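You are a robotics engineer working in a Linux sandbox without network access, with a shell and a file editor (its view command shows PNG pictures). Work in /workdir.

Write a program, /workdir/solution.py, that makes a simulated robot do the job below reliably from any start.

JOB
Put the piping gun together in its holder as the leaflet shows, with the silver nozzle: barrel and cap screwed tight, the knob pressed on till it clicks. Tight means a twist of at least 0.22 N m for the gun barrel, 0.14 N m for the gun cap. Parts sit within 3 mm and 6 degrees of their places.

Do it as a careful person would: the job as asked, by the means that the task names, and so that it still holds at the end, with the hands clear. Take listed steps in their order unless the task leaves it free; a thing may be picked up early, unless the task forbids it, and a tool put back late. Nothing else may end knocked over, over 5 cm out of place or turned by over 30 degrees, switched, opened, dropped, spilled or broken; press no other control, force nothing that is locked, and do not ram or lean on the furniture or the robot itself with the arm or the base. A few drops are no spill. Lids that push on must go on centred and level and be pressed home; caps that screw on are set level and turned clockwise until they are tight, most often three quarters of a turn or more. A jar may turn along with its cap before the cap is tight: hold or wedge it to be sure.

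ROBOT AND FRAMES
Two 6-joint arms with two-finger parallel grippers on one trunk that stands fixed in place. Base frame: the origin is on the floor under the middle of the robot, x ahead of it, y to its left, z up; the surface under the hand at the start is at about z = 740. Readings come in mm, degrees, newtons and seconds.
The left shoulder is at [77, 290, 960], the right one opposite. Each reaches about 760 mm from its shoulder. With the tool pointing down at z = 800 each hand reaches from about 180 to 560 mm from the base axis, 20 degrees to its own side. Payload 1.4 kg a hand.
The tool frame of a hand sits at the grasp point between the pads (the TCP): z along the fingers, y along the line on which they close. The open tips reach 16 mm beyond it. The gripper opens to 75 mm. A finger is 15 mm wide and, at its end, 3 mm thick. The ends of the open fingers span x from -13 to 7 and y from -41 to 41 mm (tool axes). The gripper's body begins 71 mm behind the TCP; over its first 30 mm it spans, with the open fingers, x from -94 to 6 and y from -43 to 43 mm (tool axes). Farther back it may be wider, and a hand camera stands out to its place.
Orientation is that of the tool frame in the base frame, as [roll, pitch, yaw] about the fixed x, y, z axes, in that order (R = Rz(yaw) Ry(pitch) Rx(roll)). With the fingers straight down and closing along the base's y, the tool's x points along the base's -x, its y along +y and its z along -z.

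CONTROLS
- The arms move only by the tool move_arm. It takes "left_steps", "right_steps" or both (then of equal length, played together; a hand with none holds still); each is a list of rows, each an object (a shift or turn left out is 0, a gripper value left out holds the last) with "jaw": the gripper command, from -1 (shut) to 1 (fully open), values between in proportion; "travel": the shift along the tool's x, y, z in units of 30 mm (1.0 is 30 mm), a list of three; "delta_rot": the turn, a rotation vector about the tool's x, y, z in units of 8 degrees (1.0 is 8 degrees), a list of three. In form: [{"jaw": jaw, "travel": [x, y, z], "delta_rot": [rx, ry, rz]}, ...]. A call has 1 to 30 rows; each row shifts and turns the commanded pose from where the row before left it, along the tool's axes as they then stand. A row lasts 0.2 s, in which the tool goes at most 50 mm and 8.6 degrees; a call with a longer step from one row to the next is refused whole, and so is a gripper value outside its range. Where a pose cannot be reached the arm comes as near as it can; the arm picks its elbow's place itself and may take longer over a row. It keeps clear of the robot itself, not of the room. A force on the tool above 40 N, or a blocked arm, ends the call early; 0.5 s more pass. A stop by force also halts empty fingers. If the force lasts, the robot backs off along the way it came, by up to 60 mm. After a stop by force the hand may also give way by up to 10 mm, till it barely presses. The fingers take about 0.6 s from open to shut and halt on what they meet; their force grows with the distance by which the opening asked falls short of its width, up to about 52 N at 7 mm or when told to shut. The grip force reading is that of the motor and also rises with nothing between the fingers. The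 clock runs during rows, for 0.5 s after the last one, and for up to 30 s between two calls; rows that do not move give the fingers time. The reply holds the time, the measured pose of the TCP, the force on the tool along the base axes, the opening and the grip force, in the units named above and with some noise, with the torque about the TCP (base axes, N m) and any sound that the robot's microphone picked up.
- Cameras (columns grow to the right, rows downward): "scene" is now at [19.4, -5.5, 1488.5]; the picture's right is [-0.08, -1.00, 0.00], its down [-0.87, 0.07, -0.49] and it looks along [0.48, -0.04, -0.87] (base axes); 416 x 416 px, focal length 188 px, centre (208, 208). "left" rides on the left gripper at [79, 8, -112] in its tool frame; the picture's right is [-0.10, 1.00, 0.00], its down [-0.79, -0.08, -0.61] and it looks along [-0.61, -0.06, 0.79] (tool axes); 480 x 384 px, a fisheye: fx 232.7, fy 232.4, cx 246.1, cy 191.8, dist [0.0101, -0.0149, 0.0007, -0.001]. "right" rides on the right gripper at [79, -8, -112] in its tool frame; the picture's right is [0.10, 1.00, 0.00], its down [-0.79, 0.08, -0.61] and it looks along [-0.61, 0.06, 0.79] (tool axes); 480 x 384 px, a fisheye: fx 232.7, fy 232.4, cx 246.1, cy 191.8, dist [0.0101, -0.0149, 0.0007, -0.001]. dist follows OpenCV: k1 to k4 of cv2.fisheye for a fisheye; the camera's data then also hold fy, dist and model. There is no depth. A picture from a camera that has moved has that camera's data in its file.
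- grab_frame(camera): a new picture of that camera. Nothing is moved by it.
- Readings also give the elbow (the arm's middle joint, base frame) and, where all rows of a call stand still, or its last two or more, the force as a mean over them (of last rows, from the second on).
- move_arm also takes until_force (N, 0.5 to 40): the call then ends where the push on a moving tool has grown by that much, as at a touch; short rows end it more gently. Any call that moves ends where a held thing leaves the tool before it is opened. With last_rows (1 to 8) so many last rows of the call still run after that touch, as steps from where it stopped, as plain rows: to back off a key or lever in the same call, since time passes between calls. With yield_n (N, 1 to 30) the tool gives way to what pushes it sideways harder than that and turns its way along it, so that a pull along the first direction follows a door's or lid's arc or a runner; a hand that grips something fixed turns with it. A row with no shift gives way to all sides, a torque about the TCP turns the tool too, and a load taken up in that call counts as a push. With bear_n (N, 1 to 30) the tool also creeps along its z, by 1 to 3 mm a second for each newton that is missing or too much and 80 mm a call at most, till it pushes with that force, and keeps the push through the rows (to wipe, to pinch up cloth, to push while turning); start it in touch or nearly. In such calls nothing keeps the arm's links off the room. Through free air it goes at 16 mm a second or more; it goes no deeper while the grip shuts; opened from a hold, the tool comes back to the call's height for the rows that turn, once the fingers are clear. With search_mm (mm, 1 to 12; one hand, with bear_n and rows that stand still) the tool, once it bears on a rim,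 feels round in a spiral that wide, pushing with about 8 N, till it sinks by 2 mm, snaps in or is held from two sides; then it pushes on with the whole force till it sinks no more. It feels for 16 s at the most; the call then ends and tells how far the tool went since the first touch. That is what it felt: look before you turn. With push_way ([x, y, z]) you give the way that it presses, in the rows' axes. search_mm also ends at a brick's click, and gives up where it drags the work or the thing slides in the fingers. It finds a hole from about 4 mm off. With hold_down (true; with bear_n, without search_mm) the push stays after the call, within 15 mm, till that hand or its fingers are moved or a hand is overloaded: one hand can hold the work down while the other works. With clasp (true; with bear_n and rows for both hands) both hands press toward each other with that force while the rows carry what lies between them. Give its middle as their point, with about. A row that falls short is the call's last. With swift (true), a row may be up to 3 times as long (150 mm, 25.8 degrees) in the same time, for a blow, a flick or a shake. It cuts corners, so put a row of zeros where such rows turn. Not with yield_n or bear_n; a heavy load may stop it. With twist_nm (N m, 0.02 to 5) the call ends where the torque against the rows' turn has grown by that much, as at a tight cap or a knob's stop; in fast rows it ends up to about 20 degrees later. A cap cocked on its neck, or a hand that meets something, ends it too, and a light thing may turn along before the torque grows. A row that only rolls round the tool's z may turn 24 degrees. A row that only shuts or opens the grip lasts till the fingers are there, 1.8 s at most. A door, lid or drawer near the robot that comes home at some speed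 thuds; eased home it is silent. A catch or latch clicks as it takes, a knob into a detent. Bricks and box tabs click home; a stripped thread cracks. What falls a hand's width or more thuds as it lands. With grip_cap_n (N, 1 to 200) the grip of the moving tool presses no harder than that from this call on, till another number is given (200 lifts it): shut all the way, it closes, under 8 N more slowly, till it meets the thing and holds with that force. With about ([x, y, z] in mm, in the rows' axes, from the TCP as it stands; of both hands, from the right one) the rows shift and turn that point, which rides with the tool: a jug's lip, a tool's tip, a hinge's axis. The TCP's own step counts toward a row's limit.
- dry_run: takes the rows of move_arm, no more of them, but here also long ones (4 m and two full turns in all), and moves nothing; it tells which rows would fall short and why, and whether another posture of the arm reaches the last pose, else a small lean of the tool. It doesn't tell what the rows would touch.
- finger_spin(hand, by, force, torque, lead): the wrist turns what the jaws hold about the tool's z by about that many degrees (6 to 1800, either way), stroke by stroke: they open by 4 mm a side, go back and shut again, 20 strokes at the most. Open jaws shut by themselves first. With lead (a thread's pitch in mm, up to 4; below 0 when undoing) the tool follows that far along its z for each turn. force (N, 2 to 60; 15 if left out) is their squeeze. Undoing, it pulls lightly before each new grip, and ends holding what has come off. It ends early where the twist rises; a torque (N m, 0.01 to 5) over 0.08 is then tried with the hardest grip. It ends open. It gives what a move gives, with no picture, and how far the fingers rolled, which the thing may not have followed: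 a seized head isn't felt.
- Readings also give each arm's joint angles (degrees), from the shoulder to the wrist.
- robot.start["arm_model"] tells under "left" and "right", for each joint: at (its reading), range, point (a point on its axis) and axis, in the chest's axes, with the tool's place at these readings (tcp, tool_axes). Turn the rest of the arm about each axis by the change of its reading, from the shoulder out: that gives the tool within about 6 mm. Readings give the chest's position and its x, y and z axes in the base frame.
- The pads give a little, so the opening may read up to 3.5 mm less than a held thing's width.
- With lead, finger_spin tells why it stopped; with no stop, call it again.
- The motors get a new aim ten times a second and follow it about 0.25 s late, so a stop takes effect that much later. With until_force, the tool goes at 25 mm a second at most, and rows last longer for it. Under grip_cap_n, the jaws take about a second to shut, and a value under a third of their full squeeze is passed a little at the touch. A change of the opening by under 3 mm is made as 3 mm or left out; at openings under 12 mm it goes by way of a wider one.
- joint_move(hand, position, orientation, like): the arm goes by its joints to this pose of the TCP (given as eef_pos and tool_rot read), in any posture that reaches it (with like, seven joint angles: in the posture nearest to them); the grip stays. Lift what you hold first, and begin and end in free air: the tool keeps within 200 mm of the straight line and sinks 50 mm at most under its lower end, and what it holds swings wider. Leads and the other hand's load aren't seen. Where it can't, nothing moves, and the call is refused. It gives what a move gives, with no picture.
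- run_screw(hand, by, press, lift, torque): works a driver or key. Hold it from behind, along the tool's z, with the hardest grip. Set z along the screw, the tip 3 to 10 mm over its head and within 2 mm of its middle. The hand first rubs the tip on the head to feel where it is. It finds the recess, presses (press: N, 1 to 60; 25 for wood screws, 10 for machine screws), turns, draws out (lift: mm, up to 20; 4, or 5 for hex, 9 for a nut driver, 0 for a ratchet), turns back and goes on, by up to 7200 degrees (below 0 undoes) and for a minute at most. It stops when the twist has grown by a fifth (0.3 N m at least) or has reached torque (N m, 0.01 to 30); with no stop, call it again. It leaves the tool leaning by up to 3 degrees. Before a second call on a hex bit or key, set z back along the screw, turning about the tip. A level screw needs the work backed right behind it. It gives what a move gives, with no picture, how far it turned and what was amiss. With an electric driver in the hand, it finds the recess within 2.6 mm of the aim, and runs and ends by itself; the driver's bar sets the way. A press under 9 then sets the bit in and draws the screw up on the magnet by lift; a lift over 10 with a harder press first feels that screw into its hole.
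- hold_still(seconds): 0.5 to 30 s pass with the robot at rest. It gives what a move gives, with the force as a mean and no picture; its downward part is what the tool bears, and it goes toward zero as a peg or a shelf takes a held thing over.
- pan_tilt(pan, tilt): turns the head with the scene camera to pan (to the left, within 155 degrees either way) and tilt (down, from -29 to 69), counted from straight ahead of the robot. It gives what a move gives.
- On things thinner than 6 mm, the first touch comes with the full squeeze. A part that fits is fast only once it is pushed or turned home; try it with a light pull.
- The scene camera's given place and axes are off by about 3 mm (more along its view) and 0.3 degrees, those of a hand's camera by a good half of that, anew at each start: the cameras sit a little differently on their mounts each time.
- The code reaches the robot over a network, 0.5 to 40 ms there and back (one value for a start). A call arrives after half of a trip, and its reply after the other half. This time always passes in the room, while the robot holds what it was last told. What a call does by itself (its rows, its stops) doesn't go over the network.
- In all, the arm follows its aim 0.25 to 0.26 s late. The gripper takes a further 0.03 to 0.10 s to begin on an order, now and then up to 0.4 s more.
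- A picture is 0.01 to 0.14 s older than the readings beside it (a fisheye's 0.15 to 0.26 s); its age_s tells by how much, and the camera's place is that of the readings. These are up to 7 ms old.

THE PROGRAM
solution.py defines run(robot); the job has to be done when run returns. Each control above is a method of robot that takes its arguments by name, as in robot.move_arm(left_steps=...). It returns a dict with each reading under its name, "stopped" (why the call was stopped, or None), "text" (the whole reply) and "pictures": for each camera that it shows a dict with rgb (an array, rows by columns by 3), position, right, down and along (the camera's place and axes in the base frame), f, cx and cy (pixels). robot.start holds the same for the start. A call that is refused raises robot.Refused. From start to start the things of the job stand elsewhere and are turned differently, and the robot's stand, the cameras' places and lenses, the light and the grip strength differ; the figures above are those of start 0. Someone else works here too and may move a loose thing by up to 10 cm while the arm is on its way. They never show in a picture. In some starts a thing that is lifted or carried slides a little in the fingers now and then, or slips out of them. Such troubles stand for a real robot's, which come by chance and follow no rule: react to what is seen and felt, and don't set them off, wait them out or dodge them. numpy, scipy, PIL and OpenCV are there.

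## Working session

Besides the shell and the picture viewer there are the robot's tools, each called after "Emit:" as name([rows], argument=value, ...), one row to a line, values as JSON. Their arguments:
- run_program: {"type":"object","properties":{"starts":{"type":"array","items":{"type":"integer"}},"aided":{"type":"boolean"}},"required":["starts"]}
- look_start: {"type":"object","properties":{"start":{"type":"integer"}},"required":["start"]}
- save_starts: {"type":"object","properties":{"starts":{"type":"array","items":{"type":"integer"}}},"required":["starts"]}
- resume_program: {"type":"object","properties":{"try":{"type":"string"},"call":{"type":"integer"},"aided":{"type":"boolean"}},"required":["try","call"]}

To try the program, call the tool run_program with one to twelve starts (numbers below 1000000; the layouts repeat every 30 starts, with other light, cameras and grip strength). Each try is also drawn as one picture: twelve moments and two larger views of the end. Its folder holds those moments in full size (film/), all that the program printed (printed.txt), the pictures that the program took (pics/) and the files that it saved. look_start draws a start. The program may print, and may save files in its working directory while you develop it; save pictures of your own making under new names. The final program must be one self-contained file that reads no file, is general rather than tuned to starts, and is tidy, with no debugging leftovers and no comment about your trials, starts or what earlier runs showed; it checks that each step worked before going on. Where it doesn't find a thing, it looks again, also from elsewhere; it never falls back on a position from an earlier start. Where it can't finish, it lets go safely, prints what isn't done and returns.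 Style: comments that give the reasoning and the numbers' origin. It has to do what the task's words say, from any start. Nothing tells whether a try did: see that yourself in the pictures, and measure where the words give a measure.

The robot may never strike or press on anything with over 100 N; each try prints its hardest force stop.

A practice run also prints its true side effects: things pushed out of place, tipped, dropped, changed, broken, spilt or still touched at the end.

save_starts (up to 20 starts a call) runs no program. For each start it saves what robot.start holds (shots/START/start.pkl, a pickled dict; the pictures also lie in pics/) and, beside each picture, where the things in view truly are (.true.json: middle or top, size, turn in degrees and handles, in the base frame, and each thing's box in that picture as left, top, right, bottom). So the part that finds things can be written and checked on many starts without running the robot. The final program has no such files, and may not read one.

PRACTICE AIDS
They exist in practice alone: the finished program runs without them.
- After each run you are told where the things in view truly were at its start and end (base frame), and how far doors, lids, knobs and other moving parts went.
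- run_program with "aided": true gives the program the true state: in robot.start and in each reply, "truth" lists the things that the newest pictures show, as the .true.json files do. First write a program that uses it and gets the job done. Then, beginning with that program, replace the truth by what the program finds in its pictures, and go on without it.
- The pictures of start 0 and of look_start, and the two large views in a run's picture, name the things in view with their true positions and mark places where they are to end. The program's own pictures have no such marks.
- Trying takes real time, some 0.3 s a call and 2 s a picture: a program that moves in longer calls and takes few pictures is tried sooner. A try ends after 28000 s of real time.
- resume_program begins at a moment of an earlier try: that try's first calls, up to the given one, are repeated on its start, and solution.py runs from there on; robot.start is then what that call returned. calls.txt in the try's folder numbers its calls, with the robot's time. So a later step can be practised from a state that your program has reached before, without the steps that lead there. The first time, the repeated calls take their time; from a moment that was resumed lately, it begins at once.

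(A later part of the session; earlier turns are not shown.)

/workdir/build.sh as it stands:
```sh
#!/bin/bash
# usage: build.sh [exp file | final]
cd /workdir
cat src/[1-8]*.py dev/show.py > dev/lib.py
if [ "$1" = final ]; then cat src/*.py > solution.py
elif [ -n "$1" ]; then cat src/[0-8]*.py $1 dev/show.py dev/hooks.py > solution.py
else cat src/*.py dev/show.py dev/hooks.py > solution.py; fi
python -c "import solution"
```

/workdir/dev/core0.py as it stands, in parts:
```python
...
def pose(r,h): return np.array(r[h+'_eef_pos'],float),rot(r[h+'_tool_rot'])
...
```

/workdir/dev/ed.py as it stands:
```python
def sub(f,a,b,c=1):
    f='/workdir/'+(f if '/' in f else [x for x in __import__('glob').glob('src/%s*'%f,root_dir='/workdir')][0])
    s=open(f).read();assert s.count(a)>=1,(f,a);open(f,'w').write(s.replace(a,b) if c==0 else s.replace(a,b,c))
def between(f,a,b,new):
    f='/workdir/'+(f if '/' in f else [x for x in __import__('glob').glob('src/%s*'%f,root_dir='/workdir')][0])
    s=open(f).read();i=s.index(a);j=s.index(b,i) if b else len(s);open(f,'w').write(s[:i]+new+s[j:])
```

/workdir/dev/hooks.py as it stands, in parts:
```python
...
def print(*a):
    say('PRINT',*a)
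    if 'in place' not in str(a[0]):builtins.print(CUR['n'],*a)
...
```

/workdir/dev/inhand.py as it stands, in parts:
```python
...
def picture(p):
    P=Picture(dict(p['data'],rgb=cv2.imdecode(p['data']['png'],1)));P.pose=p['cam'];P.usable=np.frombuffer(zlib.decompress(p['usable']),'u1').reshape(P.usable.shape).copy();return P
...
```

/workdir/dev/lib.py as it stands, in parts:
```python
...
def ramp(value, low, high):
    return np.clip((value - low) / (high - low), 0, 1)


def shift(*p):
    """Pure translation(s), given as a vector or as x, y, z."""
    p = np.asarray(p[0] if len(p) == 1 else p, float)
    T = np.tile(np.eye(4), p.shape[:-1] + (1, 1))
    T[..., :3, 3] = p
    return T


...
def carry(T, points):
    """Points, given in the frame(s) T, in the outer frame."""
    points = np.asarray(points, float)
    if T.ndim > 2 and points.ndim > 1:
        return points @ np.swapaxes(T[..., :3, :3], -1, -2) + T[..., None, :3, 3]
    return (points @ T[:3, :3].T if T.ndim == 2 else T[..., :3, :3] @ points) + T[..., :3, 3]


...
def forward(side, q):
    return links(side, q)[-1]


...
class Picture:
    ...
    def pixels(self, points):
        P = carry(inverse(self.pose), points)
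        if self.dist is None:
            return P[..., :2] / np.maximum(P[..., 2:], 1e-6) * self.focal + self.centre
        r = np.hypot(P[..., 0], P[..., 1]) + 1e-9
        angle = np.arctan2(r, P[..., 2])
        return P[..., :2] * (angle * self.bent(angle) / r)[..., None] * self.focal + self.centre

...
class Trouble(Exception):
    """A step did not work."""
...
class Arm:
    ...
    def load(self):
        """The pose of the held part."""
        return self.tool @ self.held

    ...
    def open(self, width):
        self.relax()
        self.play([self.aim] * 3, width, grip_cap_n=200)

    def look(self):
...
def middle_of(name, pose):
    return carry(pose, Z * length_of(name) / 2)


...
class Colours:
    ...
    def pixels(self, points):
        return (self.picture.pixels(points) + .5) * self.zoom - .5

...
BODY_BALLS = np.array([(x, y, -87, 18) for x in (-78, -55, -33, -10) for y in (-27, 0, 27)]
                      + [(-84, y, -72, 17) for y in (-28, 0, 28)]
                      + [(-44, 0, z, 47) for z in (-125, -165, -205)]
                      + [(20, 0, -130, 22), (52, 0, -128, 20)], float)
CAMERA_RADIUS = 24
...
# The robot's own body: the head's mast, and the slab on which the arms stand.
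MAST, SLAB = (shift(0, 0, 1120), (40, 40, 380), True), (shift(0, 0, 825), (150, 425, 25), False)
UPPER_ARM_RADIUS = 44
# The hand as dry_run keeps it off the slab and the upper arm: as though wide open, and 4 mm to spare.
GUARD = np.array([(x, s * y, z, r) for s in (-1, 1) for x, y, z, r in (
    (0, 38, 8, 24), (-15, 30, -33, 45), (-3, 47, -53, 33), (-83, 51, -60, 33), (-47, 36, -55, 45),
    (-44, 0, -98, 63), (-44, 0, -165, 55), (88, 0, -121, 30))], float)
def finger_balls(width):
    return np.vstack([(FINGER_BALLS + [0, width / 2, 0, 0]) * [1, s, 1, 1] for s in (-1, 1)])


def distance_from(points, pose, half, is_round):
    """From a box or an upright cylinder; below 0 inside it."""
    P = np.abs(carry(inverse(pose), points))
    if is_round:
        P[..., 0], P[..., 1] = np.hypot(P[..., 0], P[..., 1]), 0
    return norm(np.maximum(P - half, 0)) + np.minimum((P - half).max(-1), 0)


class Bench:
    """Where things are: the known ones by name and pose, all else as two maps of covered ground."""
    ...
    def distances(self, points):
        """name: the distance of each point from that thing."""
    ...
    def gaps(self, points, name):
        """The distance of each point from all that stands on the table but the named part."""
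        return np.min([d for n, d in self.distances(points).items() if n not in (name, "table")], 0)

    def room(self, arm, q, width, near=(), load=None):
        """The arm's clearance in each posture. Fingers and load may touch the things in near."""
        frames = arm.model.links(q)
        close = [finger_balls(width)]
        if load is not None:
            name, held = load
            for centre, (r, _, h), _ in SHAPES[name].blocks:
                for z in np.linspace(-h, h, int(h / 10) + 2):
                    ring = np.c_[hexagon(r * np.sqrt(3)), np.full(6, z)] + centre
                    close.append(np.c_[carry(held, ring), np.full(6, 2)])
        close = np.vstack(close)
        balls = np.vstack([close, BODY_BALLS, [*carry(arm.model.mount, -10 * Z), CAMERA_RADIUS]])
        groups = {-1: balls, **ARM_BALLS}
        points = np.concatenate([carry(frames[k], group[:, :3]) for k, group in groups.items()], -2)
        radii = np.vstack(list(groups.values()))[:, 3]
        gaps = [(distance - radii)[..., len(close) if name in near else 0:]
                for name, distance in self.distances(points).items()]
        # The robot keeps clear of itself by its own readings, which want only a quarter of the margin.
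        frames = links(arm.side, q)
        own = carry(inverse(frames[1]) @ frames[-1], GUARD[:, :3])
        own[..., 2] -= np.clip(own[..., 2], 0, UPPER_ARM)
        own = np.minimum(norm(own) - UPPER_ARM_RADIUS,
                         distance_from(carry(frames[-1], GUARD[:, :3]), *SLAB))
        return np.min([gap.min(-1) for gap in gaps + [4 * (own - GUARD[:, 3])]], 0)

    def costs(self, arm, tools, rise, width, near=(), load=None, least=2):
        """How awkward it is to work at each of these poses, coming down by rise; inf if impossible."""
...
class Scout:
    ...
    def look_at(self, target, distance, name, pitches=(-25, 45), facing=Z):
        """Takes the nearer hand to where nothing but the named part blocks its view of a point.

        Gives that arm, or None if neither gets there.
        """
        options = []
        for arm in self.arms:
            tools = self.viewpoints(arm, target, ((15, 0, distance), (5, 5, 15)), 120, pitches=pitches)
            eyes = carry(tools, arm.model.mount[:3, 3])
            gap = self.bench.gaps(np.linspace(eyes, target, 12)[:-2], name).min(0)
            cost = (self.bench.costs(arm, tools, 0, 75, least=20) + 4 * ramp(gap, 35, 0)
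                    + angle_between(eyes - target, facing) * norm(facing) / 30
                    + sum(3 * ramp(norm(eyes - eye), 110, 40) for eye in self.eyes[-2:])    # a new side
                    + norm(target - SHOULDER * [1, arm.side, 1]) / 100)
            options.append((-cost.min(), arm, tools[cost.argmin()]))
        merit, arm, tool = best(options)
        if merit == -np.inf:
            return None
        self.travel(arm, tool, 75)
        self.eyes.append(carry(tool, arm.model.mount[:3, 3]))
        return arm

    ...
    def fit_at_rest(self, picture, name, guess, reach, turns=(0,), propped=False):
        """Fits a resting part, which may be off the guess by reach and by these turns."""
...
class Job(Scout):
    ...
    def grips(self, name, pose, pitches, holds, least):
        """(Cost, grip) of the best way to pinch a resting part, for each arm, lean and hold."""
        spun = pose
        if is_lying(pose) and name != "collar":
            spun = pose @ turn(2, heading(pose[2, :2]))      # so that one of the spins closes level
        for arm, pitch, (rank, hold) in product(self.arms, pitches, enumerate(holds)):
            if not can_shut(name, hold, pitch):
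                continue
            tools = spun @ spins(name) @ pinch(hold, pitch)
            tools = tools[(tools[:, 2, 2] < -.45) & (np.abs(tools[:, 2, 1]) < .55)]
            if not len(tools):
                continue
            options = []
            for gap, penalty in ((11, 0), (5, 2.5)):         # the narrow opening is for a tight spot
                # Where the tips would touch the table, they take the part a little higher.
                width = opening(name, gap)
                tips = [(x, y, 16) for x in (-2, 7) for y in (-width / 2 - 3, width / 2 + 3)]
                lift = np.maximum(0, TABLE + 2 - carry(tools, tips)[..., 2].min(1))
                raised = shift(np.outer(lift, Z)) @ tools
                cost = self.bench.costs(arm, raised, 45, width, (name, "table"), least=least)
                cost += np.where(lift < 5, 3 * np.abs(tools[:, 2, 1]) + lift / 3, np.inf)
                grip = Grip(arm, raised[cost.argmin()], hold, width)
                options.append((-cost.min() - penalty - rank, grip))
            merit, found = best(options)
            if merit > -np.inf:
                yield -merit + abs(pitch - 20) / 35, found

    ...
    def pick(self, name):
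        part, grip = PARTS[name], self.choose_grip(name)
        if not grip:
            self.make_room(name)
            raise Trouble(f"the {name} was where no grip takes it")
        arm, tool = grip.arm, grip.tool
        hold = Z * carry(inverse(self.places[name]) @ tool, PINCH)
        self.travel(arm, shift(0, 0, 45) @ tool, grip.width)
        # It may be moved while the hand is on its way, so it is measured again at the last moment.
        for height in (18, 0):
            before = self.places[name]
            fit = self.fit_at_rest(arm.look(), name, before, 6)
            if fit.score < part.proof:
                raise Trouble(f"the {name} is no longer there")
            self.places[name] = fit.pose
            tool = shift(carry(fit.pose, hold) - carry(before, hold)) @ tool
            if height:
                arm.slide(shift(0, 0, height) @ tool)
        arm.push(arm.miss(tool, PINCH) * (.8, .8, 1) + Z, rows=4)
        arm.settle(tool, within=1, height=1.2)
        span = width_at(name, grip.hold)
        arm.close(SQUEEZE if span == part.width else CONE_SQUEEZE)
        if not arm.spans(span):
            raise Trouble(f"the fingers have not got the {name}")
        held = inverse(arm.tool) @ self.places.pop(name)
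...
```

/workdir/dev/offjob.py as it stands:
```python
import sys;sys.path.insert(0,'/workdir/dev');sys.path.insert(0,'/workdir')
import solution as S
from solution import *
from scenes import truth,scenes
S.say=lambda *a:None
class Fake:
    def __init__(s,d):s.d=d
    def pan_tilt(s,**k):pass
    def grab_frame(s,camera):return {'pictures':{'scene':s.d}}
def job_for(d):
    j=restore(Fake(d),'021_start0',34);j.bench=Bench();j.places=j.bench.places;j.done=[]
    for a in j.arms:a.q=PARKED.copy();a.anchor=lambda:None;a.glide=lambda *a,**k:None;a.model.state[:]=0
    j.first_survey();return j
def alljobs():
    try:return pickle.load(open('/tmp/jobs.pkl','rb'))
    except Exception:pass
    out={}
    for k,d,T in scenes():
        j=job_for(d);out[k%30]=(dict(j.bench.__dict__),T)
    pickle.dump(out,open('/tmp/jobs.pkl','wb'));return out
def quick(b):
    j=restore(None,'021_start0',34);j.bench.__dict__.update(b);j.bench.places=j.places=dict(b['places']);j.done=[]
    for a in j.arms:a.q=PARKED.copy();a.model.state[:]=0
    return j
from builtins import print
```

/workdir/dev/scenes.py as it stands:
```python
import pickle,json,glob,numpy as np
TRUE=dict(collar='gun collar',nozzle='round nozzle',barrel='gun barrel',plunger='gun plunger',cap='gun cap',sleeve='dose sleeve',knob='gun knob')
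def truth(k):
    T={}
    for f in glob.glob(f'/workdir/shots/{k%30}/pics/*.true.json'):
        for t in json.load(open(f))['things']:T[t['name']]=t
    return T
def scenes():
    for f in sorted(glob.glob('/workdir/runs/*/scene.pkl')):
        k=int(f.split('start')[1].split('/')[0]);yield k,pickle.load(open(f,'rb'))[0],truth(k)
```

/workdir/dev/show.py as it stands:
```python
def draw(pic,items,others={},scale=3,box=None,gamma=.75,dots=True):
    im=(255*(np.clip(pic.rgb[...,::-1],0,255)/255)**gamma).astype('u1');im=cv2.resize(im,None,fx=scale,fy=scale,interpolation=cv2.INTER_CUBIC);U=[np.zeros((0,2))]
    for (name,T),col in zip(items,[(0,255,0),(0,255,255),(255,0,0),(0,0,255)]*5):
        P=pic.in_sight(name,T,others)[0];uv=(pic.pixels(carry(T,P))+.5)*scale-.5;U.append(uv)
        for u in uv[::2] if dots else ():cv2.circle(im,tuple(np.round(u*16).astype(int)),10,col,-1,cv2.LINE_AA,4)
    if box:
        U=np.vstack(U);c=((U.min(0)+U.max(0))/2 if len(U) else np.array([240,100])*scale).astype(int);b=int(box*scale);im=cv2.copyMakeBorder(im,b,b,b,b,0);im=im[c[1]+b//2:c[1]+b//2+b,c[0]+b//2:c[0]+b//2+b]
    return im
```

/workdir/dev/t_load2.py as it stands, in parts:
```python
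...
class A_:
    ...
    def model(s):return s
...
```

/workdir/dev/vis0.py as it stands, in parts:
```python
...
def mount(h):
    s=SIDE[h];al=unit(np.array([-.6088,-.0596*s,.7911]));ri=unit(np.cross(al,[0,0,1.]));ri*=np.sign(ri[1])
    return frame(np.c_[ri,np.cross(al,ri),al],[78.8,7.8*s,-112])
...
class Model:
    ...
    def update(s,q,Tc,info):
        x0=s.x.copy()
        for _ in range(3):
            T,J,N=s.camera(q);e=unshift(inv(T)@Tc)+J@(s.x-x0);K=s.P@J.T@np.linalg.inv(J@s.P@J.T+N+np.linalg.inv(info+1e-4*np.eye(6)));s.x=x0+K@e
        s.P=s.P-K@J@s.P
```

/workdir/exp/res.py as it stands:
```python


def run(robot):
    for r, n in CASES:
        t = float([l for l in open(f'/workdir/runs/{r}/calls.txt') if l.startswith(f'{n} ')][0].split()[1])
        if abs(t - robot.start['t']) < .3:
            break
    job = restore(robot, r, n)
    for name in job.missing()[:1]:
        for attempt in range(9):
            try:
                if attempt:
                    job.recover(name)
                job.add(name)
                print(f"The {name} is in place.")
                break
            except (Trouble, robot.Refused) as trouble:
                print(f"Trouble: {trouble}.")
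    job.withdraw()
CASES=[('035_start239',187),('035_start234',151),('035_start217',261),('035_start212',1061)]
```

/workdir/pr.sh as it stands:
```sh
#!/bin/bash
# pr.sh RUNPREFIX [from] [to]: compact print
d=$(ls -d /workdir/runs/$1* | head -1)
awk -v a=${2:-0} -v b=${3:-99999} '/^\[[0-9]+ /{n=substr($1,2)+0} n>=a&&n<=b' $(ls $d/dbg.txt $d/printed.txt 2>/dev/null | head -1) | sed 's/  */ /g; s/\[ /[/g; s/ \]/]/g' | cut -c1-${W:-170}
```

View /workdir/v/a.png

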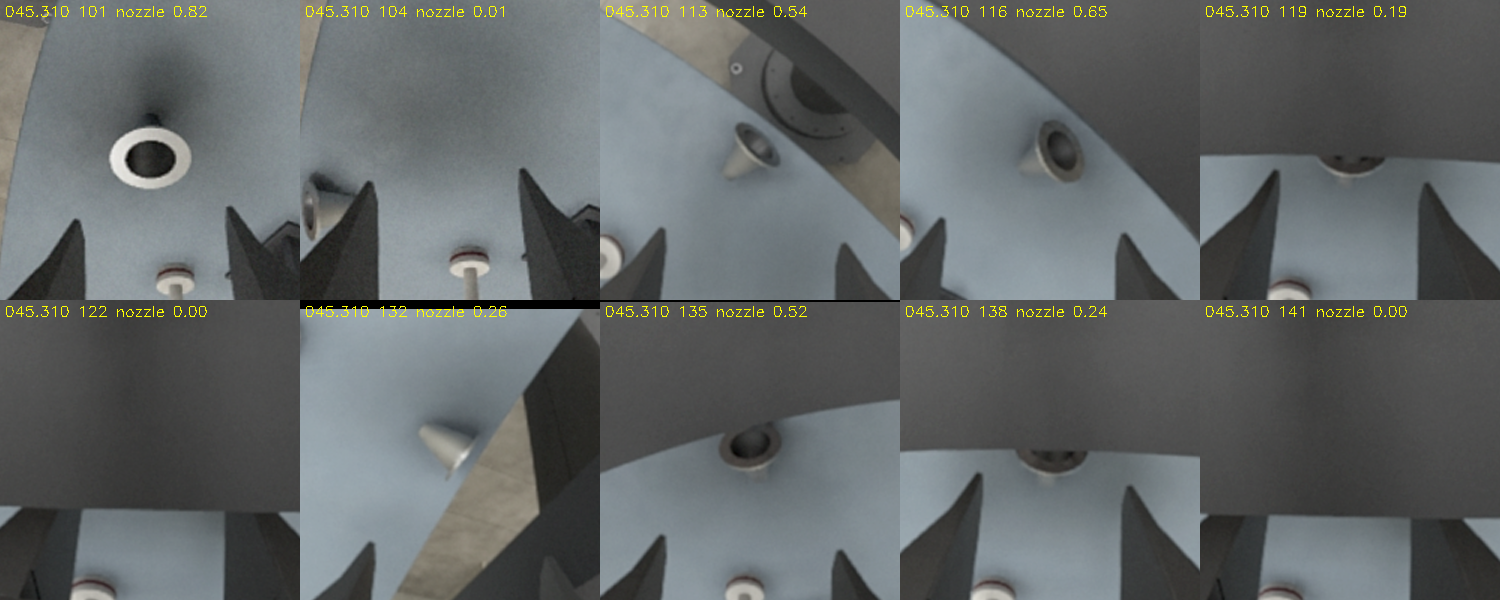

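```bash
cd /workdir && cat src/40_camera.py
```

```text
# ---------------------------------------------------------------- pictures

# Corners of one finger in the tool's frame, y counted outward from its pad.
FINGER = np.array([(7, 0, 16), (7, 3, 16), (-2, 0, 16), (-2, 3, 16), (7, 7, -15), (7, 24, -54),
                   (7, 24, -70), (7, 0, -70), (-62, 0, -64), (-62, 24, -64), (-19, 0, -3)], float)
SIGHT_STEPS = np.cumsum(np.linspace(1, 3.5, 60))     # mm along a line of sight, to test what hides


def camera_pose(data):
    axes = np.c_[data["right"], data["down"], data["along"]]
    return frame(Rotation.from_matrix(axes).as_matrix(), data["position"])


@dataclass
class Fit:
    pose: np.ndarray
    information: np.ndarray      # of a small motion in the thing's own frame
    score: float                 # share of the expected edges that were found, 0 to 1


class Picture:
    def __init__(self, data):
        self.rgb = data["rgb"].astype(np.float32)
        self.pose = camera_pose(data)
        self.dist = data.get("dist")
        self.focal = np.array([data["f"], data.get("fy", data["f"])])
        self.centre = np.array([data["cx"], data["cy"]]) - .5    # counted from pixel centres
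        self.usable = np.zeros(self.rgb.shape[:2], np.uint8)
        self.usable[3:-3, 3:-3] = 1
        if self.dist is not None:                                # a fisheye's corners are black
            v, u = np.indices(self.usable.shape)
            self.usable[np.hypot(u - self.centre[0], v - self.centre[1]) > 238] = 0

    def bent(self, angle):
        # Beyond the lens's field (1.4 rad) the polynomial would fold back into the picture.
        return np.polyval([*self.dist[::-1], 1], np.minimum(angle, 1.4) ** 2)

    def pixels(self, points):
        P = carry(inverse(self.pose), points)
        if self.dist is None:
            return P[..., :2] / np.maximum(P[..., 2:], 1e-6) * self.focal + self.centre
        r = np.hypot(P[..., 0], P[..., 1]) + 1e-9
        angle = np.arctan2(r, P[..., 2])
        return P[..., :2] * (angle * self.bent(angle) / r)[..., None] * self.focal + self.centre

    def rays(self, uv):
        m = (np.asarray(uv, float) - self.centre) / self.focal
        if self.dist is None:
            ahead = np.ones_like(m[..., :1])
        else:
            angle = d = norm(m)[..., None] + 1e-9
            for _ in range(5):
                angle = d / self.bent(angle)
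            m, ahead = m / d * np.sin(angle), np.cos(angle)
        return unit(np.concatenate([m, ahead], -1)) @ self.pose[:3, :3].T

    def on_level(self, uv, z):
        """The points at the height z that these pixels show."""
        d, eye = self.rays(uv), self.pose[:3, 3]
        return eye + d * ((z - eye[2]) / np.minimum(d[..., 2], -1e-3))[..., None]

    def colours(self, uv):
        return cv2.remap(self.rgb, uv.astype(np.float32), None, cv2.INTER_CUBIC,
                         borderMode=cv2.BORDER_REPLICATE)

    @staticmethod
    def lookup(image, uv):
        i = np.clip(np.round(uv).astype(int), 0, np.array(image.shape[1::-1]) - 1)
        return image[i[..., 1], i[..., 0]]

    def hide_fingers(self, tool, width):
        hand = np.zeros_like(self.usable)
        hand[262:] = 1                                           # the gripper's body
        for side in (-1, 1):
            P = (FINGER + Y * width / 2) * [1, side, 1]
            P = np.vstack([(P[:, None] * t + P * (1 - t)).reshape(-1, 3) for t in (.25, .5)])
            outline = cv2.convexHull(np.round(self.pixels(carry(tool, P))).astype(np.int32))
            cv2.fillConvexPoly(hand, outline, 1)
        self.usable[cv2.dilate(hand, np.ones((7, 7), np.uint8)) > 0] = 0

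    def in_sight(self, name, pose, others):
        """The edges of a thing that neither it, the fingers nor the others (name: pose) hide."""
        shape, eye = SHAPES[name], carry(inverse(pose), self.pose[:3, 3])
        P, D, stripe = shape.edges(eye)
        keep = np.flatnonzero(self.lookup(self.usable, self.pixels(carry(pose, P))))
        sight = P[keep, None] + unit(eye - P[keep])[:, None] * SIGHT_STEPS[:, None]
        hidden = shape.inside(sight).any(1)
        for other, place in others.items():
            if other != name and norm(place[:3, 3] - pose[:3, 3]) < 260:
                hidden |= SHAPES[other].inside(carry(inverse(place) @ pose, sight)).any(1)
        keep = keep[~hidden]
        # Seen end on, the edges of a side crowd into a few pixels; there they count only once.
        cells = np.round(self.pixels(carry(pose, P[keep])) / 2) @ (1, 1e4)
        keep = keep[np.unique(cells, return_index=True)[1]]
        return P[keep], D[keep], stripe[keep]

    def traced(self, pose, P, D):
        """Pixels, directions and normals of edges in the picture."""
        uv = self.pixels(carry(pose, P))
        along = unit(self.pixels(carry(pose, P + .2 * D)) - uv)
        return uv, along, along[..., ::-1] * [1, -1]

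    @cached_property
    def grain(self):
        """Each pixel's edge direction as a tensor, faded out under 3 grey levels a pixel (noise)."""
        smooth = cv2.GaussianBlur(self.rgb, (0, 0), 1.2)
        gx, gy = cv2.Sobel(smooth, -1, 1, 0) / 8, cv2.Sobel(smooth, -1, 0, 1) / 8
        G = np.dstack([(gx * gx).mean(-1), (gx * gy).mean(-1), (gy * gy).mean(-1)])
        return G * (self.usable / (G[..., 0] + G[..., 2] + 9))[..., None]

    def best_of(self, name, poses, others):
        """(Merit, pose) of the one among like poses whose edges lie best along the picture's."""
        middle = poses[len(poses) // 2]
        P, D, stripe = self.in_sight(name, middle, others)
        P, D = P[~stripe], D[~stripe]
        if len(P) < 12:
            return -1, middle
        P, D = P[::len(P) // 120 + 1], D[::len(P) // 120 + 1]
        nx, ny = self.traced(middle, P, D)[2].T
        # Less 0.35 of the edge strength, so that clutter of all directions scores next to nothing.
        merit = (self.lookup(self.grain, self.pixels(carry(poses, P)))
                 * np.c_[nx * nx - .35, 2 * nx * ny, ny * ny - .35]).sum(-1).mean(-1)
        return merit.max(), poses[merit.argmax()]

    def nearest_edges(self, uv, along, normal, stripe, reach):
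        """Offset along its normal, and weight, of the edge (or dark line) next to each point."""
        s = np.arange(-reach - 2, reach + 2.01, .5)
        across = uv[:, None] + normal[:, None] * s[:, None]
        c = sum(self.colours(across + k * along[:, None]) for k in (-1, 0, 1)) / 3
        step = np.sqrt(np.square(c[:, 4:-2] - c[:, 2:-4]).mean(-1))
        valley = np.minimum(c[:, 6:], c[:, :-6]).mean(-1) - c[:, 3:-3].mean(-1)
        strength, s = np.where(stripe[:, None], valley, step), s[4:-4]
        a, b, c = strength[:, :-2], strength[:, 1:-1], strength[:, 2:]
        merit = ((b >= a) & (b > c)) * np.sqrt(np.maximum(b, 0)) * np.exp(-(s / reach) ** 2)
        at = np.arange(len(uv)), merit.argmax(1)
        a, b, c = a[at], b[at], c[at]
        weight = np.clip((b - 3) / 10, 0, 1) * (merit[at] > 0)
        peak = s[at[1]] + .25 * (a - c) / np.minimum(a - 2 * b + c, -1e-6)
        return np.where(weight > 0, peak, 0), weight

    def fit(self, name, guess, doubt, others, start=None, reaches=(6, 4, 3, 2, 2, 1.5)):
        """Moves a thing's edges onto the picture's; doubt is the covariance of the guess."""
        pose, prior = guess if start is None else start, np.linalg.inv(doubt)
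        nudges = np.array([motion(x) for x in np.eye(6) * .02])
        for reach in reaches:
            P, D, stripe = self.in_sight(name, pose, others)
            if len(P) < 12:
                return Fit(guess, np.zeros((6, 6)), 0.)
            uv, along, normal = self.traced(pose, P, D)
            offset, weight = self.nearest_edges(uv, along, normal, stripe, reach)
            J = ((self.pixels(carry(pose @ nudges, P)) - uv) * normal).sum(-1).T / .02
            pull, x = prior @ amounts(inverse(guess) @ pose), np.zeros(6)
            for scale in reach * np.array([1, .6, .4, .3]):      # stray edges count less and less
                w = weight / (1 + ((offset - J @ x) / scale) ** 2) ** 2
                information = J.T * w @ J
                x = np.linalg.solve(information + prior, J.T @ (w * offset) - pull)
            pose = pose @ motion(x)
        found = weight * (np.abs(offset - J @ x) < .8)
        found *= self.straight(uv + normal * offset[:, None], normal)
        return Fit(pose, information, float(found.sum() / max(len(P), 40)))    # a glimpse proves little

    def straight(self, uv, normal):
        """1 where the edges round a pixel run as expected, 0 on speckle, which has edges every way."""
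        xx, xy, yy = self.lookup(cv2.GaussianBlur(self.grain, (0, 0), 1.5), uv).T
        nx, ny = normal.T
        return ramp((xx * nx * nx + 2 * xy * nx * ny + yy * ny * ny) / (xx + yy + 1e-9), .6, .85)

    def ring(self, pose, radius, z):
        """Logarithms of the colours along a circle round a thing's axis."""
        points = carry(pose @ turn(2, np.arange(0, 360, 15)), (radius, 0, z))
        return np.log(np.abs(self.colours(self.pixels(points)[None])[0]) + 4)

    def hollow(self, pose, inner, outer, z):
        """How much darker a thing's face at z is at one radius than at another, from 0 to 1."""
        return ramp(np.mean(self.ring(pose, outer, z) - self.ring(pose, inner, z)), .05, .35)

    def steel_in(self, collar):
        """Whether the collar's floor is covered: steel mirrors only half of the pink round it."""
        floor, rim = (self.ring(collar, radius, z) @ (1, -1, 0) for radius, z in ((17, 4.5), (22.7, 22)))
        return np.percentile(floor, 20) < .88 * np.median(rim)

    def last_line(self, pose, others):
        """How plainly the barrel's line 20 mm from its top shows; there is none 20 from its foot."""
        P, D, stripe = self.in_sight("barrel", pose, others)
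        last = stripe & (P[:, 2] > 65)
        if last.sum() < 8:
            return 0.
        return self.nearest_edges(*self.traced(pose, P[last], D[last]), stripe[last], 1.5)[1].mean()
```

```bash
cd /workdir/dev && python - <<'E'
from offjob import *
d=pickle.load(open('../runs/045_start310/log.pkl','rb'))
b=Bench();b.__dict__.update(d['bench'])
for e in d['log']:
    if e['kind']=='fit' and e['name']=='nozzle' and e['n']>116 and e['score']<.3 and e['reach' if 0 else 'n'] in(119,122,138,141,156,175,191,209,224,240,258) or e['kind']=='rec':
        t=np.array([232,-64,751.]);eye=e['cam'][:3,3]
        print(e['n'],e['kind'],e.get('score'),eye.round(),b.distances(np.linspace(eye,t,24)[:-4])['robot'].min().round(1))
E
```

```text
52 rec None [ 314. -208.  964.] 97.0
98 rec None [266.  38. 980.] 88.4
113 rec None [212. -80. 990.] 73.6
116 rec None [ 151. -143.  933.] 34.8
119 fit 0.1903989017009735 [136. -65. 919.] 21.7
122 fit 0.0 [137. -64. 893.] 13.0
132 rec None [ 276. -209.  933.] 91.3
135 rec None [133. -35. 955.] 30.8
138 fit 0.24056749045848846 [136. -64. 921.] 22.8
141 fit 0.0 [136. -64. 894.] 13.0
150 rec None [238. -64. 976.] 83.3
153 rec None [ 152. -134.  946.] 38.4
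156 fit 0.14646044373512268 [134. -75. 917.] 20.2
166 rec None [ 291. -190.  944.] 93.5
169 rec None [231. -66. 971.] 81.5
172 rec None [ 150. -120.  963.] 40.8
175 fit 0.020434735342860222 [130. -88. 914.] 17.2
184 rec None [161.   2. 950.] 43.9
188 rec None [240. -71. 986.] 83.7
191 fit 0.06680957973003387 [129. -89. 914.] 16.3
200 rec None [ 166. -138.  969.] 49.9
203 rec None [146. -36. 949.] 35.9
209 fit 0.0 [137. -63. 893.] 13.2
218 rec None [244. -57. 996.] 84.4
221 rec None [ 200. -126.  964.] 66.4
224 fit 0.053923096507787704 [132. -88. 913.] 17.8
234 rec None [ 283. -212.  913.] 93.2
237 rec None [137. -44. 966.] 35.1
240 fit 0.10992094874382019 [133. -88. 914.] 18.8
249 rec None [251. -56. 972.] 85.9
252 rec None [ 150. -151.  942.] 36.3
258 fit 0.0 [137. -64. 891.] 13.0
```

```bash
cd /workdir/dev && python - <<'E'
from offjob import *
d=pickle.load(open('../runs/045_start310/log.pkl','rb'))
cams={e['n']:e['cam'] for e in d['log'] if 'cam' in e}
ims=[]
for n in (113,116,119,122,135,172):
    p=Picture(d['pics'][n]);p.pose=cams[n];im=p.rgb.astype(np.uint8).copy()
    for (x,z),c in (((150,850),(255,0,0)),((175,850),(0,255,0)),((150,880),(0,0,255))):
        for uv in p.pixels(np.c_[np.full(40,x),np.linspace(-200,100,40),np.full(40,z)]):
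            if np.abs(uv).max()<1000:cv2.circle(im,tuple(int(v) for v in uv),1,c,-1)
    ims.append(im)
cv2.imwrite('../v/a.png',np.vstack([np.hstack(ims[:3]),np.hstack(ims[3:])])[...,::-1])
E
```

```text
(no output)
```

View /workdir/v/a.png

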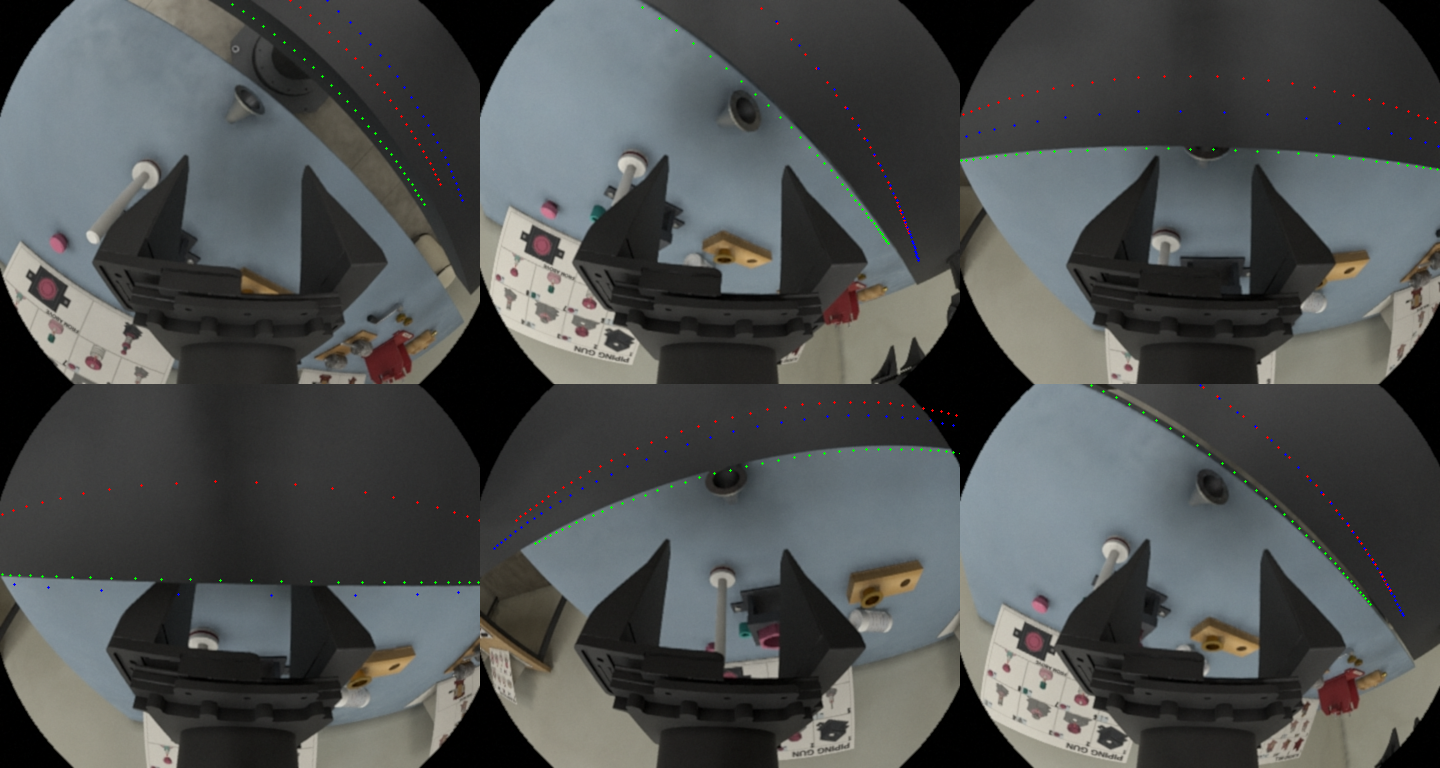

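```bash
cd /workdir/dev && python - <<'E'
from offjob import *
import glob
j=quick(list(alljobs().values())[0][0]);A={a.name:a for a in j.arms}
big=(shift(0,0,825),(175,425,25),False)
res=[]
for f in sorted(glob.glob('../runs/04[2-5]_*/log.pkl')+glob.glob('../runs/034_*/log.pkl')):
    d=pickle.load(open(f,'rb'));m=(1e9,)
    for e in d['log']:
        if e['kind']=='move':
            a=A[e['arm']];T=forward(a.side,e['q'])
            balls=np.vstack([finger_balls(e['w']),BODY_BALLS,[*carry(a.model.mount,-10*Z),CAMERA_RADIUS]])
            g=distance_from(carry(T,balls[:,:3]),*big)-balls[:,3];gg=(distance_from(carry(T,GUARD[:,:3]),*SLAB)-GUARD[:,3]).min()
            m=min(m,(round(g.min(),1),e['n'],balls[g.argmin()].tolist(),round(gg,1)))
    print(f[8:20],*m)
E
grep -n "SLAB\|slab" ../dev/*.py 2>/dev/null | grep -v lib.py | head; grep -ln "dry_run" /workdir/exp/*.py /workdir/dev/*.py
```

```text
034_start192 -4.1 59 [85.11152334996575, 7.455849542595566, -120.74840452112383, 24.0] 8.4
034_start195 2.0 109 [85.11152334996575, 7.455849542595566, -120.74840452112383, 24.0] 11.1
034_start196 35.7 613 [85.11152334996575, 7.455849542595566, -120.74840452112383, 24.0] 47.0
034_start197 27.8 107 [84.46987868306911, -8.245387904073983, -119.63434231248763, 24.0] 39.1
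034_start198 13.3 615 [85.11152334996575, 7.455849542595566, -120.74840452112383, 24.0] 24.4
034_start199 1.2 605 [84.46987868306911, -8.245387904073983, -119.63434231248763, 24.0] 11.4
034_start200 7.3 596 [84.46987868306911, -8.245387904073983, -119.63434231248763, 24.0] 17.6
034_start201 -2.5 409 [84.46987868306911, -8.245387904073983, -119.63434231248763, 24.0] 7.9
034_start203 1.3 369 [-5.0, 48.45, -48.0, 13.0] 6.5
034_start204 32.4 60 [85.11152334996575, 7.455849542595566, -120.74840452112383, 24.0] 47.8
034_start205 -2.5 603 [3.0, 29.95, 6.0, 4.0] 0.3
034_start207 35.6 109 [84.46987868306911, -8.245387904073983, -119.63434231248763, 24.0] 45.2
042_start217 13.9 423 [-44.0, 0.0, -205.0, 47.0] 26.1
043_start212 95.1 1068 [84.46987868306911, -8.245387904073983, -119.63434231248763, 24.0] 106.8
044_start217 17.1 304 [-44.0, 0.0, -205.0, 47.0] 26.5
045_start300 44.6 24 [85.11152334996575, 7.455849542595566, -120.74840452112383, 24.0] 51.1
045_start301 -3.4 623 [85.11152334996575, 7.455849542595566, -120.74840452112383, 24.0] 8.7
045_start302 4.6 577 [84.46987868306911, -8.245387904073983, -119.63434231248763, 24.0] 14.8
045_start303 1.7 118 [85.11152334996575, 7.455849542595566, -120.74840452112383, 24.0] 10.0
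045_start304 -0.5 616 [84.46987868306911, -8.245387904073983, -119.63434231248763, 24.0] 10.9
045_start305 16.1 106 [85.11152334996575, 7.455849542595566, -120.74840452112383, 24.0] 25.4
045_start306 5.8 625 [85.11152334996575, 7.455849542595566, -120.74840452112383, 24.0] 16.9
045_start307 5.6 59 [-5.0, 46.55, -48.0, 13.0] 9.8
045_start308 12.3 374 [-5.0, 48.4, -48.0, 13.0] 17.5
045_start309 8.4 702 [84.46987868306911, -8.245387904073983, -119.63434231248763, 24.0] 18.6
045_start310 -1.0 193 [-5.0, -47.55, -48.0, 13.0] 1.6
045_start311 26.5 604 [84.46987868306911, -8.245387904073983, -119.63434231248763, 24.0] 36.7
/workdir/exp/e30.py
/workdir/dev/hooks.py
/workdir/dev/lib.py
```

```bash
cd /workdir && ./build.sh && cd dev && time python t_feas.py > /tmp/feas_before.txt; cd ..; PYTHONPATH=dev python - <<'E'
from ed import *
sub('70','''(shift(0, 0, 825), (150, 425, 25), False)
''','''(shift(0, 0, 825), (175, 425, 25), False)
''')
sub('70','''# The hand as dry_run keeps it off the slab and the upper arm: as though wide open, and 4 mm to spare.
''','''# The hand as dry_run keeps it off the upper arm and the slab's core: as though wide open, 4 mm to spare.
CORE = SLAB[0], (150, 425, 25), False
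''')
sub('70','''distance_from(carry(frames[-1], GUARD[:, :3]), *SLAB))''','''distance_from(carry(frames[-1], GUARD[:, :3]), *CORE))''')
sub('70','''    def room(self, arm''','''    def view_gap(self, eyes, target, name):
        """By how much the lines of sight to a point clear all but the named part."""
        return self.gaps(np.linspace(eyes, target, 24)[:-4], name).min(0)

    def room(self, arm''')
sub('80','''            gap = self.bench.gaps(np.linspace(eyes, target, 12)[:-2], name).min(0)
            cost = (self.bench.costs(arm, tools, 0, 75, least=20) + 4 * ramp(gap, 35, 0)
''','''            cost = (self.bench.costs(arm, tools, 0, 75, least=20)
                    + 4 * ramp(self.bench.view_gap(eyes, target, name), 35, 0)
''')
sub('80','''                cost += np.where(lift < 5, 3 * np.abs(tools[:, 2, 1]) + lift / 3, np.inf)
''','''                cost += np.where(lift < 5, 3 * np.abs(tools[:, 2, 1]) + lift / 3 + 4 * blind, np.inf)
''')
sub('80','''            options = []
            for gap, penalty in ((11, 0), (5, 2.5)):''','''            eyes = carry(tools, arm.model.mount[:3, 3]) + 18 * Z
            blind, options = ramp(self.bench.view_gap(eyes, middle_of(name, pose), name), 12, 0), []
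            for gap, penalty in ((11, 0), (5, 2.5)):''')
between('80','''            before = self.places[name]
            fit = self.fit_at_rest(arm.look(), name, before, 6)''','''            if height:''','''            picture, before = arm.look(), self.places[name]
            fit = self.fit_at_rest(picture, name, before, 6)
            if fit.score > part.proof:
                self.places[name] = fit.pose
                tool = shift(carry(fit.pose, hold) - carry(before, hold)) @ tool
            elif self.bench.view_gap(picture.pose[:3, 3], middle_of(name, before), name) > 5:
                raise Trouble(f"the {name} is no longer there")
''')
sub('80','''        # It may be moved while the hand is on its way, so it is measured again at the last moment.
''','''        # It may be moved while the hand is on its way, so it is measured again at the last moment,
        # unless something blocks the view, as the robot's slab does close by.
''')
E
./build.sh && cd dev && python t_feas.py > /tmp/feas_after.txt; diff /tmp/feas_before.txt /tmp/feas_after.txt
```

```text
4c4
< 3 cL10 nL20 bR45 bL65n pR30 cR20 sL15 kL20
---
> 3 cL0 nL20 bR45 bL65n pR30 cR20 sL15 kL20
7,9c7,9
< 6 cL20 nL30 bL80n bR45 pR30 cR20 sR40 kL20
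< 7 cR0 nR20 bR80 bR70n pR40 cR20 sR30 kR40
< 8 cR20 nR20 bR45 bL80n pR20 cR20 sR20 kR20
---
> 6 cL10 nL30 bL80n bR45 pR30 cR20 sR40 kL20
> 7 cR15 nR0 bR80 bR70n pR40 cR20 sR30 kR40
> 8 cR20 nR20 bR45 bL80n pR20 cR10 sR20 kR20
13c13
< 12 cL10 nL20 bR80 bL80 pR40 cL30 sR30 kR30
---
> 12 cL0 nL20 bR80 bL80 pR40 cL30 sR30 kR30
15c15
< 14 cL20 nL20 bL89TURN bL70 pR40 cR40 sL20 kL20
---
> 14 cL20 nL20 bL104TURN bL70 pR40 cR40 sL20 kL20
19c19
< 18 cL0 nL20 bL80n bL70 pL40 cL20 sR30 kL20
---
> 18 cL15 nL20 bL80n bL70 pL40 cL20 sR30 kL20
22,24c22,24
< 21 cL30 nR30 bL45 bR55 pR40 cR20 sR40 kR20
< 22 cL20 nL20 bR80n bL65 pR30 cR20 sR20 kR20
< 23 cL20 nL20 bR65 bL60 pR20 cR20 sR20 kR20
---
> 21 cL30 nR30 bL45 bR65 pR40 cR20 sR40 kR20
> 22 cL10 nL20 bR80n bL65 pR30 cR20 sR20 kR20
> 23 cL20 nL20 bR65 bL60 pR20 cR10 sR20 kR20
26c26
< 25 cR30 nL20 bL80 bL45 pR30 cR30 sR40 kL15
---
> 25 cR30 nL20 bL80 bL45 pR30 cR30 sR40 kL30
30c30
< 29 cL0 nL20 bL60 bL70 pL20 cL20 sL40 kL30
---
> 29 cL15 nL10 bL60 bL70 pL20 cL20 sL40 kL30
real	1m28.689s
user	1m27.805s
sys	0m0.130s
```

```bash
cd /workdir && ls runs/045_start310/snap*; sed -i "s/^CASES=.*/CASES=[('045_start310',107)]/" exp/res.py && ./build.sh exp/res.py; W=170 ./pr.sh 045_start309 115 290 | grep -v "SNAP\|> find\|> survey\|< add\|> recover\|> add\|< pick\| \. \|fit holder\|around" | head -70
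```

```text
runs/045_start310/snap107.pkl
runs/045_start310/snap125.pkl
runs/045_start310/snap144.pkl
runs/045_start310/snap159.pkl
runs/045_start310/snap178.pkl
runs/045_start310/snap194.pkl
runs/045_start310/snap212.pkl
runs/045_start310/snap227.pkl
runs/045_start310/snap243.pkl
runs/045_start310/snap46.pkl
runs/045_start310/snap92.pkl
[120 195] fit nozzle 0.82 d [-0.6 0.14 0.73 -0.18 0.09 -0.] mid [474.5 409.1 798.3] tilt 0.8 [474.0, 405.0, 798.0] yaw -23.0 tilt 1
[120 195] fit nozzle 0.82 d [-0.6 0.14 0.73 -0.18 0.09 -0.] mid [474.5 409.1 798.3] tilt 0.8 [474.0, 405.0, 798.0] yaw -23.0 tilt 1
[120 195] load nozzle moved [0.2 0.4 -0.8 0.1 0.1 -0.] 
[120 195] > put_on left
[121 200] !! move_arm stopped in row 15 (left hand): the held thing left the tool; the commanded pose is now the measured one {'heard': 'thud', 'stopped in row 15 (left h
[121 200] < put_on TROUBLE stopped in row 15 (left hand): the held thing left the tool; the commanded pose is now the measured one
[121 200] PRINT Trouble: stopped in row 15 (left hand): the held thing left the tool; the commanded pose is now the measured one.
[125 204] > confirm nozzle 24.00
[129 210] fit nozzle 0.62 d [0.04 0.06 1.02 -0.08 0.15 -0.] mid [439.5 49.7 784.] tilt 0.2 [450.0, 144.0, 752.0] yaw 95.0 tilt 68
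[132 217] fit nozzle 0.38 d [0.06 -0.33 0.21 0.58 -0.12 0.] mid [439.5 49.1 777.2] tilt 0.6 [450.0, 144.0, 752.0] yaw 95.0 tilt 68
[132 217] < confirm False
[135 224] > inspect nozzle
[138 232] recognise nozzle [453.8 144.7 751.6] tilt 67 head 26 truth [450.0, 144.0, 752.0] yaw 95.0 tilt 68
[141 236] recognise nozzle [454.7 144.9 751.6] tilt 67 head 26 truth [450.0, 144.0, 752.0] yaw 95.0 tilt 68
[141 236] < inspect True
[141 236] > pick nozzle
[144 243] fit nozzle 0.28 d [-0.68 0.67 -2.02 -4.66 2.73 2.28] mid [449.9 151.5 751.7] tilt 67.0 [450.0, 144.0, 752.0] yaw 95.0 tilt 68
[147 246] fit nozzle 0.38 d [-1.04 -1.03 -2.17 -2.33 1.28 1.12] mid [450.4 151.8 751.2] tilt 67.0 [450.0, 144.0, 752.0] yaw 96.0 tilt 68
[150 251] PRINT Trouble: the fingers have not got the nozzle.
[156 261] > inspect nozzle
[159 268] recognise nozzle [425.1 148. 751.9] tilt 67 head 118 truth [424.0, 147.0, 752.0] yaw 49.0 tilt 68
[162 274] recognise nozzle [426.2 148. 751.3] tilt 67 head 119 truth [424.0, 147.0, 752.0] yaw 49.0 tilt 68
[162 274] < inspect True
[162 274] > pick nozzle
[165 277] fit nozzle 0.45 d [0.38 0.88 -1.1 1.31 -0.76 -0.64] mid [426.3 146.8 751.] tilt 67.0 [424.0, 147.0, 752.0] yaw 49.0 tilt 68
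[168 279] fit nozzle 0.37 d [0.14 -1.25 0. -1.52 0.9 0.74] mid [426.6 147.3 750.3] tilt 67.1 [424.0, 147.0, 752.0] yaw 49.0 tilt 68
[181 292] fit nozzle 0.68 d [-0.58 0.02 1.93 0.12 0.02 0.] mid [419.8 148.9 790.9] tilt 66.4 [416.0, 147.0, 791.0] yaw 53.0 tilt 67
[181 292] fit nozzle 0.68 d [-0.58 0.02 1.93 0.12 0.02 0.] mid [419.8 148.9 790.9] tilt 66.4 [416.0, 147.0, 791.0] yaw 53.0 tilt 67
[181 292] load nozzle moved [0.6 0.4 -1.9 0.1 -0.1 0.] 
[181 292] > put_on left
[186 301] fit nozzle 0.99 d [-0.68 0.28 2.28 0.13 0.09 0.] mid [440.8 50.7 846.2] tilt 0.4 [437.0, 51.0, 846.0] yaw -161.0 tilt 2
[186 301] fit nozzle 0.99 d [-0.68 0.28 2.28 0.14 0.09 0.] mid [440.8 50.7 846.2] tilt 0.4 [437.0, 51.0, 846.0] yaw -161.0 tilt 2
[186 301] load nozzle moved [-0. -0.1 -0.4 -0. -0.1 -0.] 
[189 303] fit nozzle 1.00 d [-0.66 0.28 2.27 0.15 0.1 0.] mid [441.1 50.2 824.9] tilt 0.6 [437.0, 50.0, 825.0] yaw -161.0 tilt 3
[189 303] fit nozzle 1.00 d [-0.66 0.28 2.28 0.15 0.1 0.] mid [441.1 50.2 824.9] tilt 0.6 [437.0, 50.0, 825.0] yaw -161.0 tilt 3
[189 303] load nozzle moved [0. -0. 0. 0. -0. 0.] 
[203 313] sink nozzle left gap -2.90 away 0.06 side -0.11 pitch 28 Fz 4.90
[203 313] > let_go left
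[206 317] > confirm nozzle 24.00 left
[208 318] fit nozzle 1.00 d [-0.22 0.69 0.63 -1.21 -0.48 -0.] mid [439.1 50.6 779.6] tilt 1.3 [435.0, 52.0, 778.0] yaw -160.0 tilt 0
[208 318] < confirm True
[208 318] PRINT The nozzle is in place.
[211 325] > inspect barrel
[214 330] recognise barrel [350.6 249.3 760.5] tilt 90 head -102 truth [349.0, 249.0, 760.0] yaw -102.0 tilt 90
[214 330] < inspect True
[214 330] > pick barrel
[217 340] fit barrel 0.59 d [-0.86 0.04 -0.78 -0.18 -0.09 0.] mid [350.2 248.2 759.8] tilt 90.2 [349.0, 249.0, 760.0] yaw -102.0 tilt 90
[220 342] fit barrel 0.62 d [-0.65 -0.35 0.09 -0.03 0.04 0.] mid [350.1 248.1 759.1] tilt 90.1 [349.0, 249.0, 760.0] yaw -102.0 tilt 90
[225 348] fit barrel 0.70 d [0.07 -0.18 -0.84 -0.03 0.06 0.] mid [350. 250.1 802.6] tilt 90.2 [348.0, 250.0, 803.0] yaw -20.0 tilt 90
[225 348] fit barrel 0.70 d [0.07 -0.18 -0.85 -0.03 0.05 0.] mid [350. 250.1 802.6] tilt 90.2 [348.0, 250.0, 803.0] yaw -20.0 tilt 90
[225 348] load barrel moved [0.8 0.2 0.4 0. -0.1 -0.] 
[225 348] > put_on left
[229 359] fit barrel 0.69 d [-2.53 -1.53 -2.06 -0.17 0.46 0.] mid [440.6 48.8 869.8] tilt 0.3 [436.0, 50.0, 871.0] yaw 135.0 tilt 1
[229 359] fit barrel 0.70 d [-2.58 -1.51 -2.05 -0.19 0.51 0.] mid [440.6 48.8 869.8] tilt 0.3 [436.0, 50.0, 871.0] yaw 135.0 tilt 1
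[229 359] load barrel moved [-0.1 -0. 2.6 0. -0.5 -0.1] SLID
[232 361] fit barrel 0.65 d [-1.48 -1.02 -2.34 0.35 -0.46 -0.] mid [438.5 51. 867.1] tilt 1.7 [434.0, 52.0, 868.0] yaw 135.0 tilt 0
[232 361] fit barrel 0.65 d [-1.53 -1.08 -2.33 0.29 -0.41 -0.] mid [438.5 51. 867.1] tilt 1.6 [434.0, 52.0, 868.0] yaw 135.0 tilt 0
[232 361] load barrel moved [0.1 0.1 0.4 -0. 1.1 0.] 
[235 363] fit barrel 0.64 d [-1.6 -1.01 -2.29 0.33 -0.29 -0.] mid [438.6 50.8 863.3] tilt 0.4 [434.0, 52.0, 865.0] yaw 135.0 tilt 1
[235 363] fit barrel 0.64 d [-1.59 -0.99 -2.29 0.35 -0.28 -0.] mid [438.6 50.8 863.3] tilt 0.4 [434.0, 52.0, 865.0] yaw 135.0 tilt 1
[235 363] load barrel moved [0. 0. -0.1 0. -0.2 -0.1] 
[247 372] sink barrel left gap 5.15 away -6.34 side 1.25 pitch 60 Fz 5.40
[252 376] fit barrel 0.61 d [-4.32 -2.39 -2.3 -0.54 1.32 0.01] mid [437.3 51.2 859.1] tilt 0.6 [432.0, 52.0, 861.0] yaw 136.0 tilt 2
[252 376] fit barrel 0.61 d [-4.32 -2.39 -2.3 -0.54 1.32 0.01] mid [437.3 51.2 859.1] tilt 0.6 [432.0, 52.0, 861.0] yaw 136.0 tilt 2
[252 376] load barrel moved [-0.2 -0.1 0.6 0. -1.8 -0.] 
[255 378] fit barrel 0.63 d [-4.34 -2.37 -2.29 -0.55 1.38 0.01] mid [435.8 52.3 858.8] tilt 1.2 [431.0, 54.0, 860.0] yaw 136.0 tilt 1
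[255 378] fit barrel 0.63 d [-4.33 -2.37 -2.29 -0.54 1.38 0.01] mid [435.8 52.3 858.8] tilt 1.2 [431.0, 54.0, 860.0] yaw 136.0 tilt 1
[255 378] load barrel moved [0. 0. -0.1 0. -0.1 -0.] 
[269 388] sink barrel left gap 4.09 away 0.27 side 1.48 pitch 59 Fz 6.80
[269 388] > rub 2.50
```

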